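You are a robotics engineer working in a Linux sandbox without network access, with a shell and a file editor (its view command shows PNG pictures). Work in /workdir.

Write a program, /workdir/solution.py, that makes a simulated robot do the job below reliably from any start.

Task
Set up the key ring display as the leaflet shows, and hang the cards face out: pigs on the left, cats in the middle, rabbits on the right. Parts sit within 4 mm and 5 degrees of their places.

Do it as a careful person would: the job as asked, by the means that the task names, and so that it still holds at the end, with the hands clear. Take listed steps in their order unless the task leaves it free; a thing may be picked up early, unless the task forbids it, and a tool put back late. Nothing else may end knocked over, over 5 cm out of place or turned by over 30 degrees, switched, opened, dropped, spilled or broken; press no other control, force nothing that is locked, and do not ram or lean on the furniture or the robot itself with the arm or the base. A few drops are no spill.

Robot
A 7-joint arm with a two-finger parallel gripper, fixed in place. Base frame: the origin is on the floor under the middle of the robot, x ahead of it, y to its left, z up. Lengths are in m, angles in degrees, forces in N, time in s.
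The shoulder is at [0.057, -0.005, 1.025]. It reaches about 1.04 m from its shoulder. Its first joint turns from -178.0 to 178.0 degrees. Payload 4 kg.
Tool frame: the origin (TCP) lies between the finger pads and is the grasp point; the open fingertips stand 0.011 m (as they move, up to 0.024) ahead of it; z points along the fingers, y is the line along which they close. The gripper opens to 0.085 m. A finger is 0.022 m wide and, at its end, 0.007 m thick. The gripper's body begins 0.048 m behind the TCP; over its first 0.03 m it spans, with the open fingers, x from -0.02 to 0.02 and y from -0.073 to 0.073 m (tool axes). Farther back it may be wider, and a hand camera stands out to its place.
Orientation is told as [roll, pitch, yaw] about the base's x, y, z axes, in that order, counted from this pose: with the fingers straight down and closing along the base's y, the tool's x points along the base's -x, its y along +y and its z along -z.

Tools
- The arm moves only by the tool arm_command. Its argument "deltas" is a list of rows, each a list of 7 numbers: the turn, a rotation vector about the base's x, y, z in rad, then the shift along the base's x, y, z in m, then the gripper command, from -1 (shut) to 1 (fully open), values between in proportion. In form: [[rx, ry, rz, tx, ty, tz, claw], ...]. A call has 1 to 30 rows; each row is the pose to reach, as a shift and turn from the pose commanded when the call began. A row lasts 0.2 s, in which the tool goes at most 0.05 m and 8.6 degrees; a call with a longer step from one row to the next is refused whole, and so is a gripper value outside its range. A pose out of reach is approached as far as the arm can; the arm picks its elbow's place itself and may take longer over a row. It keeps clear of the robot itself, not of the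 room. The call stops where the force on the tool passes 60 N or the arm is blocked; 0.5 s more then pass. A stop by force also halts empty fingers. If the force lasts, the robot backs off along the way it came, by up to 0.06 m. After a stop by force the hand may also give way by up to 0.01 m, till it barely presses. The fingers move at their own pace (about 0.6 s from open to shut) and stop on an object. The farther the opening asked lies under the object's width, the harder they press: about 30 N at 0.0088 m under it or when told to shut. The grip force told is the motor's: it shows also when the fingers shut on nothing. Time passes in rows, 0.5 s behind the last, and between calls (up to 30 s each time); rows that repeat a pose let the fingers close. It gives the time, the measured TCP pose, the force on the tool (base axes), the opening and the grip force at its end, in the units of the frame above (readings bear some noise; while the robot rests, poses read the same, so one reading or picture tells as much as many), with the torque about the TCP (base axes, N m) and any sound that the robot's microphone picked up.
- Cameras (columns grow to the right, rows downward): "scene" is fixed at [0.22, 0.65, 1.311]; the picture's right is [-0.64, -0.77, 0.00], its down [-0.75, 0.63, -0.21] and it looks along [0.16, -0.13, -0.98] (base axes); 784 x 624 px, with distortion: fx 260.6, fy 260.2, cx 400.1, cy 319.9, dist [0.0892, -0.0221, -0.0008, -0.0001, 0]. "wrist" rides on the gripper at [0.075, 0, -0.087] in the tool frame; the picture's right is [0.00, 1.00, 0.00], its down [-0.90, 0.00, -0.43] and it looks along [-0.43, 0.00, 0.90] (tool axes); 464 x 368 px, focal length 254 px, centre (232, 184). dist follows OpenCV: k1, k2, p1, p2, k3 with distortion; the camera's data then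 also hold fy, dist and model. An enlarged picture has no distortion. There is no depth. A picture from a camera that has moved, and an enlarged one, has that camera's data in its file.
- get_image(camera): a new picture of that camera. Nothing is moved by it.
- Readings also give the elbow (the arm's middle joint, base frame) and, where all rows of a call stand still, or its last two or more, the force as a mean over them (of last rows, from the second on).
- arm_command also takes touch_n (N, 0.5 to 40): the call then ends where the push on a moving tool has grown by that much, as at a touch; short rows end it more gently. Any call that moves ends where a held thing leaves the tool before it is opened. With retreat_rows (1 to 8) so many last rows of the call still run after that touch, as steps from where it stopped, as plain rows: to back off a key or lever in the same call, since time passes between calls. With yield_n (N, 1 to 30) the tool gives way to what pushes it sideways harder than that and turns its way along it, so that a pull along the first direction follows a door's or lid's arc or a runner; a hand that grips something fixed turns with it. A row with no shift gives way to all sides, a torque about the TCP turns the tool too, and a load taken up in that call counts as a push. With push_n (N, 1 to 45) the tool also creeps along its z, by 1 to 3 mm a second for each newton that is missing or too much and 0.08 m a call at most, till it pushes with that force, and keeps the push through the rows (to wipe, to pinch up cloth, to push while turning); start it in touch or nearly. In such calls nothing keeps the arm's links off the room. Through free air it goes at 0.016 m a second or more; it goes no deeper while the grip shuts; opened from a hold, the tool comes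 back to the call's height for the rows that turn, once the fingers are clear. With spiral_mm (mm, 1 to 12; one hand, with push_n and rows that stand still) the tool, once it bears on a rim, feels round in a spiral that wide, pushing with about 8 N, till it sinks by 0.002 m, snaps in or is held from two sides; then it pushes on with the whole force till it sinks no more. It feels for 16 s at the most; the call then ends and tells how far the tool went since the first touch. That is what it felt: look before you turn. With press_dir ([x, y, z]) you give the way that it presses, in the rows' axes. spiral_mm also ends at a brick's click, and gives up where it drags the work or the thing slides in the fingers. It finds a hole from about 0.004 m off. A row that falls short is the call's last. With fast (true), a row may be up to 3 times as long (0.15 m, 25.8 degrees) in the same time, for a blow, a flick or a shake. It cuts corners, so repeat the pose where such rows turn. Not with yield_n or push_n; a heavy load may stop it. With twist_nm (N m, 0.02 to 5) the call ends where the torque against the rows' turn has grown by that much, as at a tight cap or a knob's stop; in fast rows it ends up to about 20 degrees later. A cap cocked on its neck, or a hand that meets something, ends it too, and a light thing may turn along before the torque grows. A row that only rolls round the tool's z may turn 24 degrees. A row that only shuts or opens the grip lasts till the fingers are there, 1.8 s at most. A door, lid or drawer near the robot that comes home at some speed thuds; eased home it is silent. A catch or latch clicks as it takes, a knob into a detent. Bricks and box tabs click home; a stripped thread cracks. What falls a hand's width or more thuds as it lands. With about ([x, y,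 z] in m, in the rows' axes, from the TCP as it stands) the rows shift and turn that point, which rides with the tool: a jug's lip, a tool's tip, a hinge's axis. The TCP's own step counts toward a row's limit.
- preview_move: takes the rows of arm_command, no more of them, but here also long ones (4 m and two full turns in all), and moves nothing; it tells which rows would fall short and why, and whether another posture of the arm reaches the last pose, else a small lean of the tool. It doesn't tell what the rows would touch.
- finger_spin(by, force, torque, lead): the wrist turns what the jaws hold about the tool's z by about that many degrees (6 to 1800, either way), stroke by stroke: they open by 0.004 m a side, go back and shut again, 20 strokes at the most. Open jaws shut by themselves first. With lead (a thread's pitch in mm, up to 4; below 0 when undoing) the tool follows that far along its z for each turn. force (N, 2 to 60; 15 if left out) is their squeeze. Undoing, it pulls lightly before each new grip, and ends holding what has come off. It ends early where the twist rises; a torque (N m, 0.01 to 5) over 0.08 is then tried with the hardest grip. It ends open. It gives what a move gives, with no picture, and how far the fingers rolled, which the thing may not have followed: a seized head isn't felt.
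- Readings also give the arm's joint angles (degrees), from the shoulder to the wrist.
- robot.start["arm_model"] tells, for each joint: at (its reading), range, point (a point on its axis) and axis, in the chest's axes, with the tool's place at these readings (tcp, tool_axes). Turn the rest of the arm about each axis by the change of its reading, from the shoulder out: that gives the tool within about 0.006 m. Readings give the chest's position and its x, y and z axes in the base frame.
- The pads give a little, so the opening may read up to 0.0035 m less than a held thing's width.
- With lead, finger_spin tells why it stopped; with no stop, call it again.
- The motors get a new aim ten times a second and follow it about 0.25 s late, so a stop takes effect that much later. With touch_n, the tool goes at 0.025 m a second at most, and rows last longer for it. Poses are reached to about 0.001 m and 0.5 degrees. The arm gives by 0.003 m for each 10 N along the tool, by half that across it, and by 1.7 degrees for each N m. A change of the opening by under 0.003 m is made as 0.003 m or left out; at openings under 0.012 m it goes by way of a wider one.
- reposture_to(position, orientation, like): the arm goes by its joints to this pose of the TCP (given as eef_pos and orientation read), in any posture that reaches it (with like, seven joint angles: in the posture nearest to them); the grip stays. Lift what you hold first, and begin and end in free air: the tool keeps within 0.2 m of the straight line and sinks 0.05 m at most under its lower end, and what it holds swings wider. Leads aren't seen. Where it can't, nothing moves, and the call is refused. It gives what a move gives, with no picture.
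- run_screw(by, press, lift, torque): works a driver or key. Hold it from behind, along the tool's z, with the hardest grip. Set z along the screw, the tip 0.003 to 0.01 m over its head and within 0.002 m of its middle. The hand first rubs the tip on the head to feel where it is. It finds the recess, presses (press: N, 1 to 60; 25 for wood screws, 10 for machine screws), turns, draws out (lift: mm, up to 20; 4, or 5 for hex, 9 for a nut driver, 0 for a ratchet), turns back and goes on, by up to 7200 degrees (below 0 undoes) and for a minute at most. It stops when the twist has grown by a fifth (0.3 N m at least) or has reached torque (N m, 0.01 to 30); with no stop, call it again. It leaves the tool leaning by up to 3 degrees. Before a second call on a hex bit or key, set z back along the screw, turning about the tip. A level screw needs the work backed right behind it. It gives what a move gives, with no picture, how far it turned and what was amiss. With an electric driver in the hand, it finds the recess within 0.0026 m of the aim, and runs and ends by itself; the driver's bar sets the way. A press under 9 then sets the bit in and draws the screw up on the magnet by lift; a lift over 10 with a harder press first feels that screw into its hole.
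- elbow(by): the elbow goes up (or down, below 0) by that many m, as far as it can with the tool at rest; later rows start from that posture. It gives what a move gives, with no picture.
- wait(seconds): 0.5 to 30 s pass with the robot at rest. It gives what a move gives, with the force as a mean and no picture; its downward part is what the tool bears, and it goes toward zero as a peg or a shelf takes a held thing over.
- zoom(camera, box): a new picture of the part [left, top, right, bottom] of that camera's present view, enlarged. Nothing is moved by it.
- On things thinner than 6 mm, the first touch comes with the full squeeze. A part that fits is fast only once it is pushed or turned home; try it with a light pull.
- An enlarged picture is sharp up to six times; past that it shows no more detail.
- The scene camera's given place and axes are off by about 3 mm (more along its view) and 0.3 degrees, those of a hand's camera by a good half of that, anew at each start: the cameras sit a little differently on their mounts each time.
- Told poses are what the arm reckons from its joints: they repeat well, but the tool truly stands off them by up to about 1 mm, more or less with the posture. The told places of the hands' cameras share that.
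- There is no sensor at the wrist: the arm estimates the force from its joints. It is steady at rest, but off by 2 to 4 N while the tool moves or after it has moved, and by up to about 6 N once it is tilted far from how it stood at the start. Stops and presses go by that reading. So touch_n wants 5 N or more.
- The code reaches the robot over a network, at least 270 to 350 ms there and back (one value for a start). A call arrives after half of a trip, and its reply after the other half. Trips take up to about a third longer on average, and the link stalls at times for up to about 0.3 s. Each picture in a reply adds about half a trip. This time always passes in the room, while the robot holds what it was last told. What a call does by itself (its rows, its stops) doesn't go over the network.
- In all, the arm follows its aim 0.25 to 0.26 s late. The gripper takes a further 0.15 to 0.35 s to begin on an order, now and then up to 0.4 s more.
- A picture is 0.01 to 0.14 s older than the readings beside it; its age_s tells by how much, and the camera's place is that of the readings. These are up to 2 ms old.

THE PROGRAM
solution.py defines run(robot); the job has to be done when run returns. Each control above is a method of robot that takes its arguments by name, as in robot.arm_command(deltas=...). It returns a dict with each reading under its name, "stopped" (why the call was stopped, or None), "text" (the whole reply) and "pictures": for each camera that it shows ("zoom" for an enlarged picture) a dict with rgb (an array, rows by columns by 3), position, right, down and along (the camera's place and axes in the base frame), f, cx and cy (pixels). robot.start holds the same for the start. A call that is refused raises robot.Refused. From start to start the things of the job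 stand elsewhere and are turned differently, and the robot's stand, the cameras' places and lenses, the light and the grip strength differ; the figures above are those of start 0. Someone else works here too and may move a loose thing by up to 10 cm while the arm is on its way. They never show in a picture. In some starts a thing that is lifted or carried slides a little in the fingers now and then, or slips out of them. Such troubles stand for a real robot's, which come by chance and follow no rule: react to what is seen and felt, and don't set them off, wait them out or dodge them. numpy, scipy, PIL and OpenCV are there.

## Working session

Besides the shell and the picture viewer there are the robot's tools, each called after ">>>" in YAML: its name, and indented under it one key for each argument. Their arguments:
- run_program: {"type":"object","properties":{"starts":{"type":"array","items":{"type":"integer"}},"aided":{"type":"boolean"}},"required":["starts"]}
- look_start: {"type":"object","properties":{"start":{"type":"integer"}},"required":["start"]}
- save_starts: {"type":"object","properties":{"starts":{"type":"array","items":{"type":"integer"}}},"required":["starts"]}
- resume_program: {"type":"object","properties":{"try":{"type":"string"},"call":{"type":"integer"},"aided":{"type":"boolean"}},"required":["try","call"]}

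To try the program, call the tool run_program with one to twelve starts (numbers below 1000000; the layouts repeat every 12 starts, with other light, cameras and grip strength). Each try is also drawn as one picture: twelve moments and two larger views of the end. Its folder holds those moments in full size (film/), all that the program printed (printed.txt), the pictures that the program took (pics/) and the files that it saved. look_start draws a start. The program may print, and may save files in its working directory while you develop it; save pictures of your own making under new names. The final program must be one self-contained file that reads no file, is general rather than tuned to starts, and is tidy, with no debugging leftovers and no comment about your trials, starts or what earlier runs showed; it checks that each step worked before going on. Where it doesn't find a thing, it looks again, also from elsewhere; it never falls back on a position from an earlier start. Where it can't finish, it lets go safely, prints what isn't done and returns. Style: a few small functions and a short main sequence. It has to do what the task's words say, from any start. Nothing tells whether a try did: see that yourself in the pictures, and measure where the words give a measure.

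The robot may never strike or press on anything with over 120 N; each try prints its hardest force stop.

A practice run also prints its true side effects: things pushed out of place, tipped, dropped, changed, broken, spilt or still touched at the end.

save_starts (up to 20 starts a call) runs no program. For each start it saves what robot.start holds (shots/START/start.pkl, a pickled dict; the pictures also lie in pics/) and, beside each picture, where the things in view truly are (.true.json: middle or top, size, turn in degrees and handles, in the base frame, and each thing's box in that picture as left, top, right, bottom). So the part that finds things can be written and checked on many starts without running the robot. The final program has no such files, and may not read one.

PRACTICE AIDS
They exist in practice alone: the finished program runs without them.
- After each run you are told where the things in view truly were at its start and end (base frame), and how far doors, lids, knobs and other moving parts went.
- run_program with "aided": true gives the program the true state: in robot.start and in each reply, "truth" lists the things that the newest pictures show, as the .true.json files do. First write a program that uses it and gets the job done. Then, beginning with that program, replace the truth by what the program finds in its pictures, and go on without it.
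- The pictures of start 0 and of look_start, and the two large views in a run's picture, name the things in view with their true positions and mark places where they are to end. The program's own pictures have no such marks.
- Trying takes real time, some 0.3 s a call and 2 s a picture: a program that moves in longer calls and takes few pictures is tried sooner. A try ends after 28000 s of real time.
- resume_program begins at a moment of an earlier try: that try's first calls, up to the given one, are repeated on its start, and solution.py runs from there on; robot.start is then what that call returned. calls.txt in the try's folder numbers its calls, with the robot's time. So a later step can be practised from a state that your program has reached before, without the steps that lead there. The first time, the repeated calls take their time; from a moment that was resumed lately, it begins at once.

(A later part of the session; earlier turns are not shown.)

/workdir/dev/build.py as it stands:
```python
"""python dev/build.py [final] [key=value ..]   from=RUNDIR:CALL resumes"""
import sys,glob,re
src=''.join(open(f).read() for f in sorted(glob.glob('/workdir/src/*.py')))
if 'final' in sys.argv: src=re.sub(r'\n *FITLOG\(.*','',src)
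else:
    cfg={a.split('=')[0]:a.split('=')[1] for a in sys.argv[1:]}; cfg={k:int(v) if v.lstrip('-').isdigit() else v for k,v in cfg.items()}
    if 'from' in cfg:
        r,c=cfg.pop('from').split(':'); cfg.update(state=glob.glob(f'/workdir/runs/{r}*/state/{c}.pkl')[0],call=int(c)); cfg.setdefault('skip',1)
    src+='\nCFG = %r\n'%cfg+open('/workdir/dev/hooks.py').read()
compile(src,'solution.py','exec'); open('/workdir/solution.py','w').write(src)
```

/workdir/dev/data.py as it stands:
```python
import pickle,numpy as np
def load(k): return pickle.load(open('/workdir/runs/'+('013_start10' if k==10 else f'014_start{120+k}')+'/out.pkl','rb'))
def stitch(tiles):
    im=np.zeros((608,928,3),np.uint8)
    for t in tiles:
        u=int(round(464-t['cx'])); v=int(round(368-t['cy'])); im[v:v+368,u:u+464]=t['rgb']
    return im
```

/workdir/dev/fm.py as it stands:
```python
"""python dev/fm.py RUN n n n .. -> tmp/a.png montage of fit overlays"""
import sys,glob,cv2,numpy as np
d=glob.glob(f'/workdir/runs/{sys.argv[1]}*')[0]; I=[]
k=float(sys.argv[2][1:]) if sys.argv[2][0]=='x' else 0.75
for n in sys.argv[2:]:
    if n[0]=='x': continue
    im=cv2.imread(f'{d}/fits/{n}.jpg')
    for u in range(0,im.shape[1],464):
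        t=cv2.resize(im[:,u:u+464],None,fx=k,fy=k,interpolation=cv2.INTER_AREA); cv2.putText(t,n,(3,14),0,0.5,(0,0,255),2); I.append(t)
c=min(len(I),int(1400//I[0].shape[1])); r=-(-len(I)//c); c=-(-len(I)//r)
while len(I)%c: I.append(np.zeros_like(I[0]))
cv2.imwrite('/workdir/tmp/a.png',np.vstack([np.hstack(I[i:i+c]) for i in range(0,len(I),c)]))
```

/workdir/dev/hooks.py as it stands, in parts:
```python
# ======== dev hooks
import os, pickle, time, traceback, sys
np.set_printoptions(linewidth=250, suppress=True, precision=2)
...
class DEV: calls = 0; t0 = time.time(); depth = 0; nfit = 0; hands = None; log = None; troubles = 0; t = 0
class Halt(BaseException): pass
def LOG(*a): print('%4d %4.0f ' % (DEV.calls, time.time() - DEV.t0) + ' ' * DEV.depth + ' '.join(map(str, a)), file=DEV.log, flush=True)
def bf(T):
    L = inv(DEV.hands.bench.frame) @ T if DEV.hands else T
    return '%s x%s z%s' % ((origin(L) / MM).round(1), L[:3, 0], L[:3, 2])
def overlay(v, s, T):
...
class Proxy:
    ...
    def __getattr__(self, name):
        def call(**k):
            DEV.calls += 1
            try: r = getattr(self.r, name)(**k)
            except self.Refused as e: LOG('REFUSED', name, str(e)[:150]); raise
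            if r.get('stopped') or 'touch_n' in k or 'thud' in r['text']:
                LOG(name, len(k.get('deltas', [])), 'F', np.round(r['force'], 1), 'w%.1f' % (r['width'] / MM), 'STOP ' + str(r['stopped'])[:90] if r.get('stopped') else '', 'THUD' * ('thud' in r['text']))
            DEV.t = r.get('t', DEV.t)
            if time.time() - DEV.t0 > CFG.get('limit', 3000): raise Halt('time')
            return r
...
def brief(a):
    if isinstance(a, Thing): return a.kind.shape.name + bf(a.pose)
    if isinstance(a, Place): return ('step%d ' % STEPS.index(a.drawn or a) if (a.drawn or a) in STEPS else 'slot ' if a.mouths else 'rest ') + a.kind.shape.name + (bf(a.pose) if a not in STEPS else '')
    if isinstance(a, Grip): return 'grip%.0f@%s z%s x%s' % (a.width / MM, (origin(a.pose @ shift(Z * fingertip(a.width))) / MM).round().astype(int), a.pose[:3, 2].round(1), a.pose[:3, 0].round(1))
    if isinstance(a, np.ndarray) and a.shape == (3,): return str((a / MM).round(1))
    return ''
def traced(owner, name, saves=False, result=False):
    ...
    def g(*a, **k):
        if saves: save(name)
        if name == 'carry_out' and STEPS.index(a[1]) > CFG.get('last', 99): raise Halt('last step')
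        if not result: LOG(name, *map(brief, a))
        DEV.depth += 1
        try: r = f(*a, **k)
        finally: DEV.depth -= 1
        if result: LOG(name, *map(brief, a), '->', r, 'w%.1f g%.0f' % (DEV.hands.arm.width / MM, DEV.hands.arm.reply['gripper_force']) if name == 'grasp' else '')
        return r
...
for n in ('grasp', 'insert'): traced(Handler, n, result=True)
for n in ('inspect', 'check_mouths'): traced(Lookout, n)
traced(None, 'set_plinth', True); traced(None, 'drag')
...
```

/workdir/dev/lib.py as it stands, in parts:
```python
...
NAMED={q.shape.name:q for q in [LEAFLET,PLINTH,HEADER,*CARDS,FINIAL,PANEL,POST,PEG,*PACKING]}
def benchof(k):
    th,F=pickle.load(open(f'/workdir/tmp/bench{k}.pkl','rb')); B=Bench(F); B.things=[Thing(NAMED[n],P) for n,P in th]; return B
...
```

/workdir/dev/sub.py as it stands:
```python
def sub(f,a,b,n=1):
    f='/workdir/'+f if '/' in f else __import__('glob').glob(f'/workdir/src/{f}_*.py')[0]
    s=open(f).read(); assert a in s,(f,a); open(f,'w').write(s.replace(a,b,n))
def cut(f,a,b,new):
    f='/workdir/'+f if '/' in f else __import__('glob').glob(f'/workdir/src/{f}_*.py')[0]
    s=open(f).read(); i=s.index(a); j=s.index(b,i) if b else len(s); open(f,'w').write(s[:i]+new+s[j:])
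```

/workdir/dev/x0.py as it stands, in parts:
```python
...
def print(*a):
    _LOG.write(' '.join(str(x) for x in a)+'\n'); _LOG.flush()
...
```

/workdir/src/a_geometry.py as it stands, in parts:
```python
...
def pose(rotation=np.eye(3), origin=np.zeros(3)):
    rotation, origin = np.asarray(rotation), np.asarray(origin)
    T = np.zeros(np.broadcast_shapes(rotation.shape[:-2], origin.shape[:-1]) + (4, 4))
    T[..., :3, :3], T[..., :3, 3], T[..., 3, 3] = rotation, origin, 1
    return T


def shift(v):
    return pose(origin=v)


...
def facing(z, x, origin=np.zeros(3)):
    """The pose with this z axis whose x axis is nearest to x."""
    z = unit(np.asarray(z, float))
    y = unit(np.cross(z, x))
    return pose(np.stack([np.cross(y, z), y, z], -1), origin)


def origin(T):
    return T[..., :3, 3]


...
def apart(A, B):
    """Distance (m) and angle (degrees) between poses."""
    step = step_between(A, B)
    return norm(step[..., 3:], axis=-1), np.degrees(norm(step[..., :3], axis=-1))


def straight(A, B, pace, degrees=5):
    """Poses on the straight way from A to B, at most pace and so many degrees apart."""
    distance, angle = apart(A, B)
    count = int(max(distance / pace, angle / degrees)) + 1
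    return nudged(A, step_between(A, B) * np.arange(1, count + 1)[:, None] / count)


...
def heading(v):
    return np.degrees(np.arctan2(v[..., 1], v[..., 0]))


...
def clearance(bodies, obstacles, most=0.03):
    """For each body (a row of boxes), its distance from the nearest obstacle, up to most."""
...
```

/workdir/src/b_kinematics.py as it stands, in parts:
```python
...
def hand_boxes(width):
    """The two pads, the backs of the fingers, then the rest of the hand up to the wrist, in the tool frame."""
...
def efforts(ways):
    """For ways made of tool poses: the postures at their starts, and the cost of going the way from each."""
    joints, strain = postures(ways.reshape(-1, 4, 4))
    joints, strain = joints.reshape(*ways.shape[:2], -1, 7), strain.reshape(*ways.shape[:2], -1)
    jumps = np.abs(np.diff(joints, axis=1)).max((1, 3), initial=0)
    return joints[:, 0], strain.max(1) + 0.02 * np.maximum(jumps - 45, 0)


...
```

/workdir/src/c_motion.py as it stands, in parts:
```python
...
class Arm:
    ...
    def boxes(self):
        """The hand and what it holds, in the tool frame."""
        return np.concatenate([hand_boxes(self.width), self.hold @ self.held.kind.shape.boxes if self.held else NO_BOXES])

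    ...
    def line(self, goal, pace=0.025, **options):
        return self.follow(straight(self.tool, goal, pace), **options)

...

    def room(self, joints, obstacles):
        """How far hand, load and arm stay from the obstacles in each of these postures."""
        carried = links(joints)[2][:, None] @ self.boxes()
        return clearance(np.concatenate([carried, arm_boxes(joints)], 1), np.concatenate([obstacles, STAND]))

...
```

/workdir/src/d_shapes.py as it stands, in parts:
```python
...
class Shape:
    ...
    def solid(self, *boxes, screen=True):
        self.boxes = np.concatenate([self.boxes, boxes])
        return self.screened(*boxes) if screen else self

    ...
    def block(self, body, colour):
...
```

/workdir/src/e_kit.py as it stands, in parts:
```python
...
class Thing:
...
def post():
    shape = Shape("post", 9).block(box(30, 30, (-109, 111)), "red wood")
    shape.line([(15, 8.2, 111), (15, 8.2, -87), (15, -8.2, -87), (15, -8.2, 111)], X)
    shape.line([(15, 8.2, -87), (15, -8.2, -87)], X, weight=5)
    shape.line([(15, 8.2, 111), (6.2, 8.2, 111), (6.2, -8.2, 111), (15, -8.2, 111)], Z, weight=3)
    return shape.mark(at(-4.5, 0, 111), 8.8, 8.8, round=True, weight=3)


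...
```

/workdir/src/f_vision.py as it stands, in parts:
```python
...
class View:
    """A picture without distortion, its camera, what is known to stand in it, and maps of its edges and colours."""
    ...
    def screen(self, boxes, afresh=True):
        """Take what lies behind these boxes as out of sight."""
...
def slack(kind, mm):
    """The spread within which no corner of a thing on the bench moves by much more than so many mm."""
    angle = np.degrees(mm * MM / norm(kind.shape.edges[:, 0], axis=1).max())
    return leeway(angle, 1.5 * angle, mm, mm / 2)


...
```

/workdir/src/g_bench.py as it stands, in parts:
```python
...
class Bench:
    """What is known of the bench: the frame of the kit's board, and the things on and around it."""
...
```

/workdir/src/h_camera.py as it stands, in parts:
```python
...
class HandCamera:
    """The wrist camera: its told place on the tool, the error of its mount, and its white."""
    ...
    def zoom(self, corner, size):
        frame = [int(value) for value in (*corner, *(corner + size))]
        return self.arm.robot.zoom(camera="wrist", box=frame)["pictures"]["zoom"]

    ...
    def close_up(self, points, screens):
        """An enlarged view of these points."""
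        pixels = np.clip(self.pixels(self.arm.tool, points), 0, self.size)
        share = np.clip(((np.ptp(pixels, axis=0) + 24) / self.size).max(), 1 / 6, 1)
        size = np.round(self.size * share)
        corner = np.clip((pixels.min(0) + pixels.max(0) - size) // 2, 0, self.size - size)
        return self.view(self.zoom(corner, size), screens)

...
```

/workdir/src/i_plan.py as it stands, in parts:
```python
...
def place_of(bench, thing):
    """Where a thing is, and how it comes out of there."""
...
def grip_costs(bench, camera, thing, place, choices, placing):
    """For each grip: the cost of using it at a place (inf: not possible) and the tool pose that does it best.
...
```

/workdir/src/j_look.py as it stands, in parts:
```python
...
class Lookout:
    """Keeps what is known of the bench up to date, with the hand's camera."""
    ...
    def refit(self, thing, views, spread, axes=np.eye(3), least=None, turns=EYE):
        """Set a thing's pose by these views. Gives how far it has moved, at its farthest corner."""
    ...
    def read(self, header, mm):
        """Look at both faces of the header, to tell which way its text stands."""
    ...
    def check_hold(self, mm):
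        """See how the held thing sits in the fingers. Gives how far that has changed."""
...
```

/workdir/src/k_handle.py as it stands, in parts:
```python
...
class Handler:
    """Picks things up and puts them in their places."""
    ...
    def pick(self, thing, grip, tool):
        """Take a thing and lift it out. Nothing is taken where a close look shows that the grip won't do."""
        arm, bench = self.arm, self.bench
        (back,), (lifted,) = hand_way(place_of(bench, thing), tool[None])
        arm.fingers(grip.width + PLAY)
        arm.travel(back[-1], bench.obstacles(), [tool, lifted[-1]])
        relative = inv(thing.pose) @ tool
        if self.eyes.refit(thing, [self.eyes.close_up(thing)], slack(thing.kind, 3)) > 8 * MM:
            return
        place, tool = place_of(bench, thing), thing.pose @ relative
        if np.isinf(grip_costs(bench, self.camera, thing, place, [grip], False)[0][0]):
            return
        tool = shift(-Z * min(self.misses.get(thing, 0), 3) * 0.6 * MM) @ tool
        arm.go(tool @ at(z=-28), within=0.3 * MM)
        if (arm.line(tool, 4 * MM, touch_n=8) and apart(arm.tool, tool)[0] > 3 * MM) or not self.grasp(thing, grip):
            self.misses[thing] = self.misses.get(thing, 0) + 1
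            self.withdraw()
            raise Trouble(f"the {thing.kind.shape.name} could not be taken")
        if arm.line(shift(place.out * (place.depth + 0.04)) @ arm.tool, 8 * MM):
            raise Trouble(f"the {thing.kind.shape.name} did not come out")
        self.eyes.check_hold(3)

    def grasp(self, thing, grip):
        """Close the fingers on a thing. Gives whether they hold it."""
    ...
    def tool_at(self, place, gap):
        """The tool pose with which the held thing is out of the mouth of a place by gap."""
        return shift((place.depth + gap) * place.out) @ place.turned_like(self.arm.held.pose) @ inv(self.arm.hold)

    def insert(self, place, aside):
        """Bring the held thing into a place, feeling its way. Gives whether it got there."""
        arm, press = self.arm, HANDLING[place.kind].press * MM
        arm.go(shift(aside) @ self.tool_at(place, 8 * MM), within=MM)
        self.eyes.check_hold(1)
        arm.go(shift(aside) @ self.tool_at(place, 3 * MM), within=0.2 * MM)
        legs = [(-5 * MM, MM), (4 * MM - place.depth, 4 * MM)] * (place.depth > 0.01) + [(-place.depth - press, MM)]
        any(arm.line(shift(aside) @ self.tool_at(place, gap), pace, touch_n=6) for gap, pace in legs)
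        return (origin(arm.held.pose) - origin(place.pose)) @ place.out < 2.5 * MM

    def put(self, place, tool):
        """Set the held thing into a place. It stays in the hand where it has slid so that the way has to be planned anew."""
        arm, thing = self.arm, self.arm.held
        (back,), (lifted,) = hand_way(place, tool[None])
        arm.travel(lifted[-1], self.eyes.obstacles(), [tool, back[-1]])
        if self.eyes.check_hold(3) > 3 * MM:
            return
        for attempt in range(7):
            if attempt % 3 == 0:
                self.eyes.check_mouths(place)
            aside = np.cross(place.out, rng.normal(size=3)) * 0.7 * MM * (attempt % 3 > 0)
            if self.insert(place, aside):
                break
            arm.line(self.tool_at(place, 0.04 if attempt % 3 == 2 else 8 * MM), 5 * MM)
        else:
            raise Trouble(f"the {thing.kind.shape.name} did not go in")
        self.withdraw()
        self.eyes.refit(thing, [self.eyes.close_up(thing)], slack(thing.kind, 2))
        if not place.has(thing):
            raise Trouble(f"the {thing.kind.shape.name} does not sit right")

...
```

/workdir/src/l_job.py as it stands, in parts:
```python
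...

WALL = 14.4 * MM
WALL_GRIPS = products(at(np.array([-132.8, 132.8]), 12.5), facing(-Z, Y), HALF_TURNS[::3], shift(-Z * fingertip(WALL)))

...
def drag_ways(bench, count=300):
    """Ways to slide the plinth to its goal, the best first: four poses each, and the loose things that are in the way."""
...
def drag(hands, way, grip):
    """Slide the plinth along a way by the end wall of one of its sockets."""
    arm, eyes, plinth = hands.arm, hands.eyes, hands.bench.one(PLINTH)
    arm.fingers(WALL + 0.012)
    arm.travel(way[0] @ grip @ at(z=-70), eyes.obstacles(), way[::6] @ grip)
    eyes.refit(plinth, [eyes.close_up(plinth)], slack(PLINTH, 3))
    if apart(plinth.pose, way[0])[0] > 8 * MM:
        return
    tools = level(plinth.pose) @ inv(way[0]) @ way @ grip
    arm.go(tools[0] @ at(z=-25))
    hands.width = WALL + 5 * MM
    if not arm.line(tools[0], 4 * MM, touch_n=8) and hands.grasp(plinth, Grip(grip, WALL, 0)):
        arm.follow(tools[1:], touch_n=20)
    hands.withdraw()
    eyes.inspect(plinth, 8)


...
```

>>> run_program:
  starts: [9]

```text
start 9: the program ran to its end; ended at 24 s after 17 calls; force stops 0; side effects: none; picture: runs/018_start9/film.png
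truly, at the start (base frame, m): display plinth middle [0.262, 0.524, 0.764], turned -161.0 degrees; grooved post middle [-0.046, 0.659, 0.764], turned -48.0 degrees; grooved post middle [0.001, 0.705, 0.764], turned -48.0 degrees; peg panel middle [0.133, 0.841, 0.797], turned -45.0 degrees; dark wooden peg middle [0.349, 0.348, 0.78], turned -45.0 degrees; pig key ring card middle [0.618, 0.462, 0.744], turned 114.0 degrees; dark wooden peg middle [0.388, 0.309, 0.78], turned -45.0 degrees; cat key ring card middle [0.583, 0.344, 0.792], turned -45.0 degrees; dark wooden peg middle [0.426, 0.27, 0.78], turned -45.0 degrees; rabbit key ring card middle [0.476, 0.54, 0.756], turned 62.0 degrees; peg panel middle [0.094, 0.803, 0.797], turned -45.0 degrees; dark wooden peg middle [0.311, 0.31, 0.78], turned -45.0 degrees; pig key ring card middle [0.533, 0.295, 0.792], turned -45.0 degrees; dark wooden peg middle [0.349, 0.271, 0.78], turned -45.0 degrees; cat key ring card middle [0.421, 0.409, 0.792], turned -45.0 degrees; dark wooden peg middle [0.388, 0.232, 0.78], turned -45.0 degrees
truly, at the end (base frame, m): display plinth middle [0.262, 0.524, 0.764], turned -161.0 degrees; grooved post middle [-0.046, 0.659, 0.764], turned -48.0 degrees; grooved post middle [0.001, 0.705, 0.764], turned -48.0 degrees; peg panel middle [0.133, 0.841, 0.797], turned -45.0 degrees; dark wooden peg middle [0.349, 0.348, 0.78], turned -45.0 degrees; pig key ring card middle [0.618, 0.462, 0.744], turned 114.0 degrees; dark wooden peg middle [0.388, 0.309, 0.78], turned -45.0 degrees; cat key ring card middle [0.583, 0.344, 0.792], turned -45.0 degrees; dark wooden peg middle [0.426, 0.27, 0.78], turned -45.0 degrees; rabbit key ring card middle [0.476, 0.54, 0.756], turned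 62.0 degrees; peg panel middle [0.094, 0.803, 0.797], turned -45.0 degrees; dark wooden peg middle [0.311, 0.31, 0.78], turned -45.0 degrees; pig key ring card middle [0.533, 0.295, 0.792], turned -45.0 degrees; dark wooden peg middle [0.349, 0.271, 0.78], turned -45.0 degrees; cat key ring card middle [0.421, 0.409, 0.792], turned -45.0 degrees; dark wooden peg middle [0.388, 0.232, 0.78], turned -45.0 degrees
Trouble: there is no way for the plinth
halt troubles
calls 17 real 27 troubles 1
```

```bash
cd /workdir; export OMP_NUM_THREADS=1 OPENBLAS_NUM_THREADS=1; cat runs/018_start9/log.txt; cat >> dev/lib.py <<'E'
class FakeArm(Arm):
    def __init__(self): pass
def state(run,call):
    st=pickle.load(open(glob.glob(f'/workdir/runs/{run}*/state/{call}.pkl')[0],'rb')); arm=FakeArm()
    e=Lookout.__new__(Lookout); e.arm,e.surveys=arm,1; e.camera=HandCamera.__new__(HandCamera); vars(e.camera).update(st['cam'],arm=arm)
    e.bench=b=Bench(st['frame']); b.things=[Thing(NAMED[n],P) for n,P in st['things']]; b.placed={STEPS[s]:b.things[t] for s,t in st['placed'].items()}
    arm.asked,arm.hold,arm.held=st['asked'],st['hold'],None if st['held'] is None else b.things[st['held']]
    arm.joints,arm.tool,arm.width=st['joints'],st['tool'],st['armwidth']; h=Handler(e); h.width=st['width']; return h
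def fitdata(run,n):
    name,start,best,axes,vs=pickle.load(open(glob.glob(f'/workdir/runs/{run}*/fits/{n}.pkl')[0],'rb')); V=[]
    for png,C,f,c,w,scr in vs:
        v=View(cv2.imdecode(png,1),C,f,c,w); v.raw=cv2.imdecode(png,1); v.screen(scr); V.append(v)
    return NAMED[name],start,best,axes,V
def bf(B,T): L=inv(B.frame)@T; return '%s x%s z%s'%((origin(L)/MM).round(1),L[:3,0],L[:3,2])
E
cat > tmp/t.py <<'E'
exec(open('dev/lib.py').read())
for k in range(12):
    bench=benchof(k); t=time.time(); W=drag_ways(bench); print(k,len(W),round(time.time()-t,1),[t.kind.shape.name for t in W[0][1]] if W else '',end=' ')
    for knots,in_the_way in W[:2]:
        way = np.concatenate([knots[:1]] + [straight(A, B, 8 * MM, 3) for A, B in zip(knots, knots[1:])])
        tools = way[None, ::3] @ WALL_GRIPS[:, None]
        room = clearance((tools[:, :, None] @ hand_boxes(WALL + 0.012)).reshape(len(tools), -1, 4, 4), bench.boxes(bench.one(PLINTH), *in_the_way))
        print(len(way),room/MM,efforts(tools)[1].min(1),end=' ')
    print()
E
python tmp/t.py
```

```text
   0    2 look_over
  17   18 fit#1 pads ok [0.97 1.   0.58] deg [0. 0. 0.] mm [-0.6 -0.2 -0.6]
  17   27 missing [] undone [1, 2, 3, 4, 5, 6, 7, 8, 9, 10, 11, 12, 13, 14, 15, 16, 17, 18, 19]
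  17   27 set_plinth 
  17   27 TROUBLE Trouble('there is no way for the plinth') ['set_plinth', 'drag_plan']
  17   27 END t 20.9
0 15 0.7 ['header'] 43 [ 0.78  0.78 15.84 15.84] [ inf  inf 0.11 0.48] 34 [-2.61 -2.61 15.84 15.84] [ inf  inf 0.1  0.48] 
1 112 0.5 ['header'] 36 [-3.23  1.53 18.14 18.51] [ inf  inf 0.1  0.48] 32 [-3.23  0.26 18.67 18.89] [ inf  inf 0.1  0.49] 
2 122 0.5 ['finial'] 4 [-6.74 -6.74  3.37  3.37] [0.03 0.15 0.   0.48] 4 [-6.74 -6.74  3.37  3.37] [0.03 0.15 0.   0.48] 
3 42 0.4 ['finial'] 30 [ 5.05  5.05 18.39 18.39] [ inf  inf 0.12 0.32] 33 [-4.98 -4.98 21.68 21.68] [ inf  inf 0.12 0.32] 
4 146 0.4 [] 43 [-8.73 -8.73 -3.37 -3.37] [0.12 0.18 0.14 0.49] 39 [-9.58 -9.58 -2.34 -2.34] [0.12 0.15 0.14 0.49] 
5 109 0.5 [] 9 [-8.96 -8.96 -5.42 -5.42] [ inf  inf 0.02 0.32] 9 [-9.77 -9.77 -5.44 -5.44] [ inf  inf 0.02 0.36] 
6 84 0.4 ['finial'] 34 [-8.78 -8.78 -5.62 -5.62] [ inf  inf 0.13 0.48] 39 [-7.17 -7.17 -5.62 -5.62] [ inf  inf 0.13 0.33] 
7 36 0.4 ['yellow card', 'finial'] 43 [0.07 0.07 1.45 1.45] [0.06 0.69  inf  inf] 35 [2.68 2.68 9.   9.  ] [0.06 0.69  inf  inf] 
8 137 0.5 [] 42 [-6.83 -6.83 14.68 14.68] [0.11 0.15 0.39 0.58] 37 [-4.18 -4.18  9.14  9.14] [0.11 0.15 0.39 0.67] 
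9 144 0.5 [] 41 [-3.84 -3.84 -5.76 -5.76] [0.83 0.86 0.15 0.32] 41 [-4.38 -4.38 -5.76 -5.76] [1.32 1.34 0.15 0.32] 
10 148 0.5 ['header', 'yellow card'] 26 [17.94 17.94 23.37 23.37] [0.05 0.69 0.06 0.48] 27 [18.16 18.16 23.61 23.61] [0.05 0.69 0.06 0.48] 
11 141 0.3 [] 45 [-7.24 -7.24 21.43 21.43] [0.12 0.74 0.1  0.48] 47 [-9.35 -9.35 20.95 20.95] [0.12 0.74 0.1  0.52] 
```

```bash
cd /workdir; export OMP_NUM_THREADS=1 OPENBLAS_NUM_THREADS=1; cat > tmp/e1.py <<'E'
import sys; sys.path.insert(0,'dev')
from sub import *
sub('l','WALL = 14.4 * MM','WALL = 29.3 * MM')
sub('l','at(np.array([-132.8, 132.8]), 12.5), facing(-Z, Y)','at(np.array([-110, 110]), 42.8), facing(-Z, X)')
sub('l','by the end wall','by the back wall')
E
python tmp/e1.py; python tmp/t.py
```

```text
0 15 0.8 ['header'] 43 [ 1.39  1.39 10.19 10.19] [1.77 1.24 0.55 0.08] 34 [1.43 1.43 6.78 6.78] [ inf  inf 0.52 0.08] 
1 112 0.5 ['header'] 36 [-7.93 -7.93 26.73 26.73] [ inf  inf 0.71 0.08] 32 [-7.93 -7.93 20.93 20.93] [ inf  inf 0.71 0.08] 
2 122 0.5 ['finial'] 4 [30. 30. 30. 30.] [0.12 0.06 0.1  0.08] 4 [30. 30. 30. 30.] [0.12 0.06 0.1  0.08] 
3 42 0.3 ['finial'] 30 [30. 30. 30. 30.] [ inf  inf 0.72 0.07] 33 [30. 30. 30. 30.] [ inf  inf 0.72 0.07] 
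4 146 0.4 [] 43 [30.   29.68 22.78 22.78] [0.72 0.07 0.76 0.09] 39 [30.   29.68 22.91 22.91] [0.72 0.06 0.76 0.08] 
5 109 0.5 [] 9 [30. 30. 30. 30.] [ inf  inf 0.11 0.07] 9 [30. 30. 30. 30.] [ inf  inf 0.11 0.08] 
6 84 0.4 ['finial'] 34 [30.   30.   27.98 27.98] [1.97 1.33 0.72 0.08] 39 [30.   30.   19.84 19.84] [1.3  0.67 0.72 0.07] 
7 36 0.4 ['yellow card', 'finial'] 43 [ 24.98  24.98 -13.13 -13.13] [0.12 0.15  inf  inf] 35 [ 12.85  12.85 -13.13 -13.13] [0.12 0.15  inf  inf] 
8 137 0.4 [] 42 [30.   30.    7.46  7.46] [0.7  0.06 0.84 0.24] 37 [30.   30.    6.13  6.13] [0.65 0.06 0.84 0.24] 
9 144 0.4 [] 41 [26.79 26.79 16.65 16.65] [0.97 0.35 0.75 0.07] 41 [26.79 26.79 16.57 16.57] [1.29 0.66 0.75 0.07] 
10 148 0.5 ['header', 'yellow card'] 26 [30. 30. 30. 30.] [0.11 0.13 0.09 0.15] 27 [30. 30. 30. 30.] [0.11 0.13 0.09 0.15] 
11 141 0.3 [] 45 [26.82 26.82 30.   30.  ] [0.11 0.6  0.09 0.72] 47 [21.85 21.85 30.   30.  ] [0.11 0.6  0.09 0.72] 
```

```bash
cd /workdir; python dev/build.py troubles=0 last=7
```

```text
(no output)
```

>>> run_program:
  starts: [9]

```text
start 9: the program ran to its end; ended at 237 s after 136 calls; force stops 0; side effects: show post1 is still touched; picture: runs/019_start9/film.png
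truly, at the start (base frame, m): display plinth middle [0.262, 0.524, 0.764], turned -161.0 degrees; grooved post middle [-0.046, 0.659, 0.764], turned -48.0 degrees; grooved post middle [0.001, 0.705, 0.764], turned -48.0 degrees; peg panel middle [0.133, 0.841, 0.797], turned -45.0 degrees; dark wooden peg middle [0.349, 0.348, 0.78], turned -45.0 degrees; pig key ring card middle [0.618, 0.462, 0.744], turned 114.0 degrees; dark wooden peg middle [0.388, 0.309, 0.78], turned -45.0 degrees; cat key ring card middle [0.583, 0.344, 0.792], turned -45.0 degrees; dark wooden peg middle [0.426, 0.27, 0.78], turned -45.0 degrees; rabbit key ring card middle [0.476, 0.54, 0.756], turned 62.0 degrees; peg panel middle [0.094, 0.803, 0.797], turned -45.0 degrees; dark wooden peg middle [0.311, 0.31, 0.78], turned -45.0 degrees; pig key ring card middle [0.533, 0.295, 0.792], turned -45.0 degrees; dark wooden peg middle [0.349, 0.271, 0.78], turned -45.0 degrees; cat key ring card middle [0.421, 0.409, 0.792], turned -45.0 degrees; dark wooden peg middle [0.388, 0.232, 0.78], turned -45.0 degrees
truly, at the end (base frame, m): display plinth middle [0.272, 0.566, 0.764], turned -47.0 degrees; grooved post middle [0.206, 0.655, 0.866], turned -47.0 degrees; grooved post middle [0.103, 0.503, 0.863], turned -46.0 degrees; peg panel middle [0.133, 0.841, 0.797], turned -45.0 degrees; dark wooden peg middle [0.349, 0.349, 0.78], turned -45.0 degrees; pig key ring card middle [0.618, 0.462, 0.744], turned 114.0 degrees; dark wooden peg middle [0.388, 0.309, 0.78], turned -45.0 degrees; cat key ring card middle [0.583, 0.344, 0.792], turned -45.0 degrees; dark wooden peg middle [0.426, 0.27, 0.78], turned -45.0 degrees; rabbit key ring card middle [0.476, 0.54, 0.756], turned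 62.0 degrees; peg panel middle [0.094, 0.803, 0.797], turned -45.0 degrees; dark wooden peg middle [0.311, 0.311, 0.78], turned -45.0 degrees; pig key ring card middle [0.533, 0.295, 0.792], turned -45.0 degrees; cat key ring card middle [0.421, 0.409, 0.792], turned -45.0 degrees; dark wooden peg middle [0.388, 0.232, 0.78], turned -45.0 degrees; rabbit key ring card middle [0.477, 0.352, 0.792], turned -45.0 degrees
Trouble: the post did not go in
halt troubles
calls 136 real 223 troubles 1
```

```bash
cd /workdir; cat runs/019_start9/log.txt | cut -c1-200
```

```text
   0    1 look_over
  17   19 fit#1 pads ok [0.97 1.   0.58] deg [0. 0. 0.] mm [-0.6 -0.3 -0.7]
  17   28 missing [] undone [1, 2, 3, 4, 5, 6, 7, 8, 9, 10, 11, 12, 13, 14, 15, 16, 17, 18, 19]
  17   28 set_plinth 
  17   29  drag   
  20   35   fit#2 plinth ok [0.94 0.77 0.18] deg [ 0.1 -0.1 -0.2] mm [ 1.4 -0.8 -0.5]
  24   38   arm_command 7 F [-0.2  1.   0.9] w41.6  
  25   40   grasp  plinth[22.1 -1.4 14.4] x[-0.42 -0.91  0.  ] z[0. 0. 1.] grip29@[110  43   0] z[ 0.  0. -1.] x[-1. -0.  0.] -> True w29.7 g36
  26   52   arm_command 30 F [-1.7 -2.1  0. ] w29.7  
  27   59   arm_command 11 F [-1.7 -0.6  0.1] w29.7  
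  29   62   inspect  plinth[ 1.5 35.  14.8] x[ 1.   -0.02 -0.  ] z[ 0. -0.  1.] 
  31   66    fit#3 plinth ok [0.91 0.85 0.34] deg [-0.3  0.  -0.3] mm [1.4 0.5 0.7]
  31   66 carry_out  step1 post
  31   66  pick  post[-289.1 -126.8   15.8] x[-0.01  0.    1.  ] z[-1.   -0.   -0.01] grip30@[-8  0 25] z[-1.  0. -0.] x[ 0.  0. -1.] 
  37   75   fit#4 post ok [0.96 0.48 0.16] deg [ 0.5  0.5 -0.1] mm [ 1.1  1.1 -0.9]
  41   79   arm_command 7 F [-0.6  0.9  0.7] w36.5  
  42   80   grasp  post[-290.  -125.    14.2] x[0.   0.01 1.  ] z[-1. -0.  0.] grip30@[-8  0 25] z[-1.  0. -0.] x[ 0.  0. -1.] -> True w30.0 g40
  44   83   fit#5 post ok [0.96 0.33 0.08] deg [ 0.1 -0.1  0.3] mm [-0.2  0.6 -0.7]
  44   83  put  step1 post[-107.6   51.2  117.1] x[ 1.   -0.02  0.  ] z[0. 0. 1.] 
  48   93   fit#6 post ok [0.9  0.65 0.1 ] deg [-0.   0.5 -0.2] mm [ 0.  -0.2 -0.4]
  48   93   check_mouths  step1 post[-107.6   51.2  117.1] x[ 1.   -0.02  0.  ] z[0. 0. 1.]
  52   99    fit#7 plinth ok [0.97 0.   0.03] deg [ 0.3  0.1 -0.2] mm [-1.9  1.4  0.3]
  54  101    fit#8 post ok [0.9  0.89 0.08] deg [-0.1  0.  -0.1] mm [-0.  -0.7 -0.4]
  58  105    arm_command 8 F [ 0.9  1.7 -0.3] w30.0  
  59  108    arm_command 4 F [-1.8  3.4  0.7] w30.0 STOP stopped in row 4: the force on the tool changed by as much as was asked; the commanded pos 
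  59  108   insert  step1 post[-109.9   51.2  118. ] x[ 1.   -0.02  0.  ] z[0. 0. 1.] [ 0.  0. -0.] -> False 
  62  112    fit#9 post ok [0.91 0.9  0.09] deg [ 0.1 -0.2  0.1] mm [-0.   0.4 -0. ]
  66  116    arm_command 8 F [ 0.1  2.6 -0.6] w30.0  
  67  118    arm_command 4 F [0.3 2.5 1. ] w30.0  
  68  120    arm_command 6 F [-0.3  2.   6.3] w30.0  
  68  120   insert  step1 post[-109.9   51.2  118. ] x[ 1.   -0.02  0.  ] z[0. 0. 1.] [-0.2  0.4  0. ] -> True 
  71  125   fit#10 post ok [0.84 0.82 0.15] deg [-0.   0.1 -0.1] mm [-0.   1.2  0. ]
  71  125 carry_out  step2 post
  71  125  pick  post[-289.5  -60.8   15.5] x[-0.01 -0.05  1.  ] z[-1.   -0.   -0.01] grip30@[-8  0  0] z[-1.  0. -0.] x[-0.  0.  1.] 
  75  130   fit#11 post ok [0.97 0.89 0.17] deg [-0.   0.1 -0.1] mm [ 0.4  0.3 -0.8]
  79  133   arm_command 8 F [0.  0.1 1. ] w37.3  
  80  135   grasp  post[-289.3  -61.4   14.1] x[-0.01 -0.05  1.  ] z[-1.   -0.   -0.01] grip30@[-8  0  0] z[-1.  0. -0.] x[-0.  0.  1.] -> True w30.0 g33
  82  138   fit#12 post ok [0.93 0.72 0.08] deg [-0.   0.1  0.1] mm [ 0.  -0.3 -1.1]
  82  138  put  rest post[ -75. -130.  109.] x[1. 0. 0.] z[0. 0. 1.] 
  87  150   fit#13 post ok [0.95 0.51 0.08] deg [ 0.   0.3 -0.2] mm [0.  0.2 0.2]
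  87  150   check_mouths  rest post[ -75. -130.  109.] x[1. 0. 0.] z[0. 0. 1.]
  89  151    fit#14 post ok [0.95 0.89 0.08] deg [-0.1 -0.1  0. ] mm [ 0.  -0.3  0. ]
  93  158    arm_command 7 F [0.3 3.9 1.6] w30.0 STOP stopped in row 6: the force on the tool changed by as much as was asked; the commanded pos 
  93  158   insert  rest post[ -75. -130.  109.] x[1. 0. 0.] z[0. 0. 1.] [ 0.  0. -0.] -> False 
  96  160    fit#15 post ok [0.95 0.84 0.1 ] deg [ 0.  -0.4  0.1] mm [-0.   0.3 -0. ]
 100  168    arm_command 7 F [-0.2  2.9  1.2] w30.0 STOP stopped in row 7: the force on the tool changed by as much as was asked; the commanded pos 
 100  168   insert  rest post[ -75. -130.  109.] x[1. 0. 0.] z[0. 0. 1.] [-0.2 -0.3  0. ] -> False 
 103  171    fit#16 post ok [0.96 0.61 0.1 ] deg [ 0.  -0.6  0.1] mm [-0.   0.2 -0. ]
 107  179    arm_command 7 F [-0.1  3.   1. ] w30.0 STOP stopped in row 6: the force on the tool changed by as much as was asked; the commanded pos 
 107  179   insert  rest post[ -75. -130.  109.] x[1. 0. 0.] z[0. 0. 1.] [-0.2 -1.6  0. ] -> False 
 108  182   check_mouths  rest post[ -75. -130.  109.] x[1. 0. 0.] z[0. 0. 1.]
 110  184    fit#17 post ok [0.96 0.6  0.1 ] deg [-0.  -0.8 -0. ] mm [ 0.  -0.2 -0. ]
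 114  192    arm_command 7 F [0.3 3.5 0.5] w30.0 STOP stopped in row 7: the force on the tool changed by as much as was asked; the commanded pos 
 114  192   insert  rest post[ -75. -130.  109.] x[1. 0. 0.] z[0. 0. 1.] [-0.  0.  0.] -> False 
 117  195    fit#18 post ok [0.96 0.68 0.1 ] deg [-0.  -0.5 -0.1] mm [ 0.  -0.1 -0. ]
 121  202    arm_command 6 F [-0.1  3.9  2.5] w30.0 STOP stopped in row 5: the force on the tool changed by as much as was asked; the commanded pos 
 121  202   insert  rest post[ -75. -130.  109.] x[1. 0. 0.] z[0. 0. 1.] [ 0.6  1.1 -0. ] -> False 
 124  204    fit#19 post ok [0.96 0.7  0.1 ] deg [-0. -0. -0.] mm [ 0.  -0.  -0.2]
 128  211    arm_command 6 F [-0.6  3.8  2. ] w30.0 STOP stopped in row 5: the force on the tool changed by as much as was asked; the commanded pos 
 128  211   insert  rest post[ -75. -130.  109.] x[1. 0. 0.] z[0. 0. 1.] [ 0.3 -0.4  0. ] -> False 
 129  213   check_mouths  rest post[ -75. -130.  109.] x[1. 0. 0.] z[0. 0. 1.]
 131  215    fit#20 post ok [0.93 0.61 0.1 ] deg [-0.  -0.3 -0. ] mm [ 0.  -0.3 -0.4]
 135  222    arm_command 6 F [-1.7  2.2  2.8] w30.0 STOP stopped in row 5: the force on the tool changed by as much as was asked; the commanded pos 
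 135  222   insert  rest post[ -75. -130.  109.] x[1. 0. 0.] z[0. 0. 1.] [-0. -0.  0.] -> False 
 136  223 TROUBLE Trouble('the post did not go in') ['carry_out', 'bring', 'put']
 136  223 END t 237.1
```

```bash
cd /workdir; python dev/fm.py 019 2 3 5 6 7 10 13; export OMP_NUM_THREADS=1; cat > tmp/t.py <<'E'
exec(open('dev/lib.py').read())
for n in (2,3,7,4,10,11):
    k,s,b,ax,V=fitdata('019',n); print(n,origin(s)/MM,origin(b)/MM,heading(b[:3,0]).round(2),V[-1].eye/MM)
E
python tmp/t.py
```

```text
2 [259.66 524.23 762.54] [261.08 523.47 762.06] -160.73 [241.07 472.39 943.08]
3 [272.21 564.26 762.14] [273.62 564.76 762.79] -46.77 [ 200.56  482.21 1108.69]
7 [273.62 564.76 762.79] [271.68 566.18 763.14] -46.96 [303.83 500.56 893.67]
4 [-46.81 658.48 763.17] [-45.67 659.61 762.3 ] 9.56 [-12.15 623.95 935.99]
10 [205.46 655.34 866.8 ] [205.44 656.55 866.8 ] -47.11 [321.93 530.66 811.84]
11 [  0.05 704.93 762.86] [  0.43 705.26 762.07] -145.59 [-60.86 753.95 933.18]
```

View /workdir/tmp/a.png

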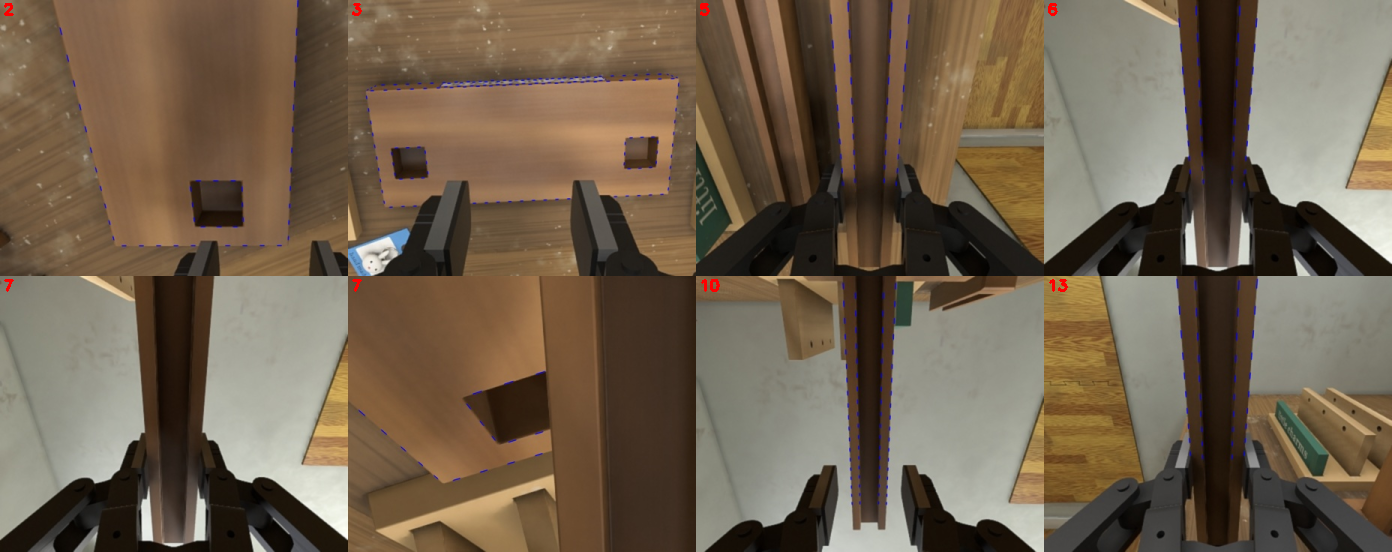

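```bash
cd /workdir; cat > tmp/e1.py <<'E'
import sys; sys.path.insert(0,'dev')
from sub import *
sub('e','.block(box(30, 30, (-109, 111)), "red wood")','.block(box(30, 30, (-109, 111)), "red wood").solid(box(26, 26, (-111, -109)))')
sub('c','    def room(self','''    def feel(self, goal, pace, force=6):
        """Go straight till something is in the way; a touch counts once it is felt twice in the same spot."""
        last = None
        for _ in range(5):
            if not self.line(goal, pace, touch_n=force):
                return True
            if apart(self.tool, goal)[0] < 3 * MM or last is not None and apart(self.tool, last)[0] < MM:
                break
            last, pace = self.tool, min(pace, 2 * MM)
        return False

    def room(self''')
cut('k','        arm, press = self.arm','    def put(','''        arm, press = self.arm, HANDLING[place.kind].press * MM
        arm.go(shift(aside) @ self.tool_at(place, 8 * MM), within=MM)
        self.eyes.check_hold(1)
        arm.go(shift(aside) @ self.tool_at(place, 3 * MM), within=0.25 * MM)
        legs = [(-5 * MM, MM), (4 * MM - place.depth, 4 * MM)] * (place.depth > 0.01) + [(-place.depth - press, MM)]
        all(arm.feel(shift(aside) @ self.tool_at(place, gap), pace) for gap, pace in legs)
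        return (origin(arm.held.pose) - origin(place.pose)) @ place.out < (3 if place.mouths else 6) * MM

''')
cut('k','        relative = inv(thing.pose) @ tool','            self.misses[thing] =','''        relative, views = inv(thing.pose) @ tool, []
        for mm in (3, 1):
            views.append(self.eyes.close_up(thing))
            moved, place = self.eyes.refit(thing, views, slack(thing.kind, mm)), place_of(bench, thing)
            if moved > 8 * MM or np.isinf(grip_costs(bench, self.camera, thing, place, [grip], False)[0][0]):
                return
            tool = shift(-Z * min(self.misses.get(thing, 0), 3) * 0.6 * MM) @ thing.pose @ relative
            arm.go(tool @ at(z=-28), within=mm * 0.3 * MM)
        if not (arm.feel(tool, 4 * MM) or apart(arm.tool, tool)[0] < 3 * MM) or not self.grasp(thing, grip):
''')
sub('dev/hooks.py',"if r.get('stopped') or 'touch_n' in k or","if r.get('stopped') or ('touch_n' in k and norm(r['force'])>4.5) or")
sub('dev/hooks.py',"'STOP ' + str(r['stopped'])[:90] if","'STOP ' + str(r['stopped'])[8:44] if")
sub('dev/hooks.py',"for n in ('inspect', 'check_mouths')","for n in ('inspect',)")
sub('dev/hooks.py',"if result: LOG(name, *map(brief, a), '->', r,","if result: LOG(name, brief(a[2]) if name == 'insert' else '', '->', r, 'left %.1f' % ((origin(DEV.hands.arm.held.pose) - origin(a[1].pose)) @ a[1].out / MM) if name == 'insert' else '',")
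sub('dev/hooks.py',"return '%s x%s z%s' % ((origin(L) / MM).round(1), L[:3, 0], L[:3, 2])","return '%s x%s z%s' % ((origin(L) / MM).round().astype(int), L[:3, 0].round(1), L[:3, 2].round(1))")
sub('dev/hooks.py',"def LOG(*a): print('%4d %4.0f ' % (DEV.calls, time.time() - DEV.t0) + ' ' * DEV.depth + ' '.join(map(str, a)), file=DEV.log, flush=True)",
"def LOG(*a): print('%d %.0fs ' % (DEV.calls, time.time() - DEV.t0) + re.sub(r'\\.(?=[ \\]])', '', re.sub(r'(?<=[ \\[]) +| +(?=\\])', '', ' '.join(map(str, a)))).replace('-0 ', '0 ').replace('-0]', '0]'), file=DEV.log, flush=True)")
sub('dev/hooks.py',"import os,","import re, os,")
E
python tmp/e1.py; python dev/build.py troubles=0 last=10 from=019:82
```

```text
(no output)
```

>>> resume_program:
  try: "019_start9"
  call: 82

```text
start 9: the program ran to its end; ended at 196 s after 19 calls; force stops 0; side effects: none; picture: runs/020_start9/film.png
truly, at the start (base frame, m): display plinth middle [0.262, 0.524, 0.764], turned -161.0 degrees; grooved post middle [-0.046, 0.659, 0.764], turned -48.0 degrees; grooved post middle [0.001, 0.705, 0.764], turned -48.0 degrees; peg panel middle [0.133, 0.841, 0.797], turned -45.0 degrees; dark wooden peg middle [0.349, 0.348, 0.78], turned -45.0 degrees; pig key ring card middle [0.618, 0.462, 0.744], turned 114.0 degrees; dark wooden peg middle [0.388, 0.309, 0.78], turned -45.0 degrees; cat key ring card middle [0.583, 0.344, 0.792], turned -45.0 degrees; dark wooden peg middle [0.426, 0.27, 0.78], turned -45.0 degrees; rabbit key ring card middle [0.476, 0.54, 0.756], turned 62.0 degrees; peg panel middle [0.094, 0.803, 0.797], turned -45.0 degrees; dark wooden peg middle [0.311, 0.31, 0.78], turned -45.0 degrees; pig key ring card middle [0.533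, 0.295, 0.792], turned -45.0 degrees; dark wooden peg middle [0.349, 0.271, 0.78], turned -45.0 degrees; cat key ring card middle [0.421, 0.409, 0.792], turned -45.0 degrees; dark wooden peg middle [0.388, 0.232, 0.78], turned -45.0 degrees
truly, at the end (base frame, m): display plinth middle [0.272, 0.566, 0.764], turned -47.0 degrees; grooved post middle [0.206, 0.655, 0.866], turned -47.0 degrees; grooved post middle [0.103, 0.502, 0.86], turned -45.0 degrees; peg panel middle [0.133, 0.841, 0.797], turned -45.0 degrees; dark wooden peg middle [0.349, 0.348, 0.78], turned -45.0 degrees; pig key ring card middle [0.618, 0.462, 0.744], turned 114.0 degrees; dark wooden peg middle [0.388, 0.309, 0.78], turned -45.0 degrees; cat key ring card middle [0.583, 0.344, 0.792], turned -45.0 degrees; dark wooden peg middle [0.426, 0.27, 0.78], turned -45.0 degrees; rabbit key ring card middle [0.476, 0.54, 0.756], turned 62.0 degrees; peg panel middle [0.094, 0.803, 0.797], turned -45.0 degrees; dark wooden peg middle [0.311, 0.31, 0.78], turned -45.0 degrees; pig key ring card middle [0.533, 0.295, 0.792], turned -45.0 degrees; dark wooden peg middle [0.349, 0.271, 0.78], turned -45.0 degrees; cat key ring card middle [0.421, 0.409, 0.792], turned -45.0 degrees; dark wooden peg middle [0.388, 0.232, 0.78], turned -45.0 degrees
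Trouble: the post is not where it was thought to be
halt troubles
calls 101 real 31 troubles 1
```

```bash
cd /workdir; cat runs/020*/log.txt | cut -c1-170
```

```text
82 0s carry_out step2 post
82 0s put rest post[-75 -130 111] x[1 0 0] z[0 0 1] 
85 8s REFUSED reposture_to it found no way there; nothing moved
87 10s REFUSED reposture_to it found no way there; nothing moved
91 15s fit#1 post ok [0.95 0.82 0.08] deg [0.1 0.5 -0.2] mm [0 0.6 0]
93 18s fit#2 post ok [0.95 0.51 0.1] deg [-0.1 0.1 0.1] mm [0 -0.3 -0.2]
97 23s arm_command 5 F [0 3.1 2] w30.0 STOP in row 5: the force on the tool chan 
98 26s arm_command 5 F [0.2 3.1 1.3] w30.0 STOP in row 5: the force on the tool chan 
98 26s insert [0 0 0] -> True left 3.6 
101 31s fit#3 post FAIL [0.84 0.24 0.15] deg [-0.1 0.1 0.3] mm [0.5 0 0]
101 31s fit#4 post FAIL [0.88 0.29 0.15] deg [-0.1 0.2 5.4] mm [0.3 -1.5 0]
101 31s TROUBLE Trouble('the post is not where it was thought to be') ['carry_out', 'bring', 'put', 'refit']
101 31s END t 195.0
```

```bash
cd /workdir; export OMP_NUM_THREADS=1; cat > tmp/t.py <<'E'
exec(open('dev/lib.py').read())
for k in range(12):
    o=load(k); B=benchof(k); P=np.array([origin(t.pose) for t in B.things]); E={}
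    for t in o['truth']:
        if 'card' in t['name']: continue
        d=P-t['centre']; d=d[norm(d,axis=1).argmin()]
        if norm(d)<0.01: E.setdefault(t['name'][-5:],[]).append(d@B.frame[:3,:3]/MM)
    print(k,*[n+str(np.mean(e,0).round(1)) for n,e in E.items()],(np.array([B.one(h).pose[2,3] for h in PACKING])/MM).round(1))
E
python tmp/t.py; python - <<'E'
import json,glob
print(open(glob.glob('/workdir/runs/019_start9/pics/*zoom.json')[0]).read())
E
```

```text
0 linth[0.5 1.2 0.2]  post[1.3 1.3 0.1] panel[0.6 1.1 0.5] n peg[-0.3  0.7  0.6] [749.7 749.4 749.6]
1 linth[-0.5  1.  -0.2]  post[0.6 1.2 0.2] panel[-0.   0.6  0. ] n peg[-0.9  0.5 -0.6] [749.3 747.9 748.4]
2 linth[ 0.8 -0.6 -0.9]  post[ 1.2 -0.3 -0.2] panel[ 0.4 -0.5 -0.7] n peg[-0.  -0.6  0.2] [748.4 748.4 749.2]
3 linth[ 0.5 -1.8 -1.2]  post[ 1.  -1.3 -0.4] panel[-0.3 -1.4 -1.2] n peg[ 0.1 -1.6  0. ] [747.7 748.  749.1]
4 linth[ 0.8  0.5 -1.4]  post[ 2.2 -3.3 -0. ] panel[-0.1  0.1 -0. ] n peg[ 1.2  0.3 -0.1] [748.6 748.8 748.9]
5 linth[-1.1 -0.9 -0.6]  post[ 1.1 -0.4 -0. ] panel[-0.5 -0.9 -0. ] n peg[-0.9 -0.3  0.4] [748.9 748.3 749.5]
6 linth[ 1.3 -0.5 -0.8]  post[2.4 0.2 0.2] panel[ 1.2 -0.   0. ] n peg[ 0.8 -1.2  0.5] [749.  748.6 749.6]
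7 linth[ 1.9  1.2 -2. ]  post[ 2.2  1.3 -0.6] panel[ 0.9  0.5 -1.2] n peg[ 2.1  0.4 -0.2] [747.8 748.5 749. ]
8 linth[ 1.4 -0.  -0.5]  post[ 2.1 -0.2 -0.2] panel[ 1.   0.1 -0.2] n peg[ 0.7 -0.3  0.8] [748.7 749.5 749.9]
9 linth[ 1.7 -1.3 -0.9]  post[ 2.4 -0.7 -0.3] panel[ 0.9 -1.  -0.9] n peg[ 0.6 -0.7  0.5] [748.  748.4 749.6]
10 linth[ 0.7 -1.  -1.5]  post[ 1.5 -1.4 -0.4] panel[ 0.6 -0.8 -1.6] n peg[ 1.2 -0.4 -0.3] [747.7 747.6 748.8]
11 linth[-0.5 -1.4 -1. ]  post[ 1.1 -1.5 -0.1] panel[ 0.4 -1.7 -1.2] n peg[-0.7 -1.6  0.2] [747.9 747.7 749.3]
{"position": [0.3219, 0.531, 0.8127], "right": [-0.7312, -0.6822, -0.0023], "down": [0.2953, -0.3196, 0.9004], "along": [-0.6149, 0.6577, 0.4351], "f": 305.5, "cx": 232.6, "cy": 221.3, "age_s": 0.049}
```

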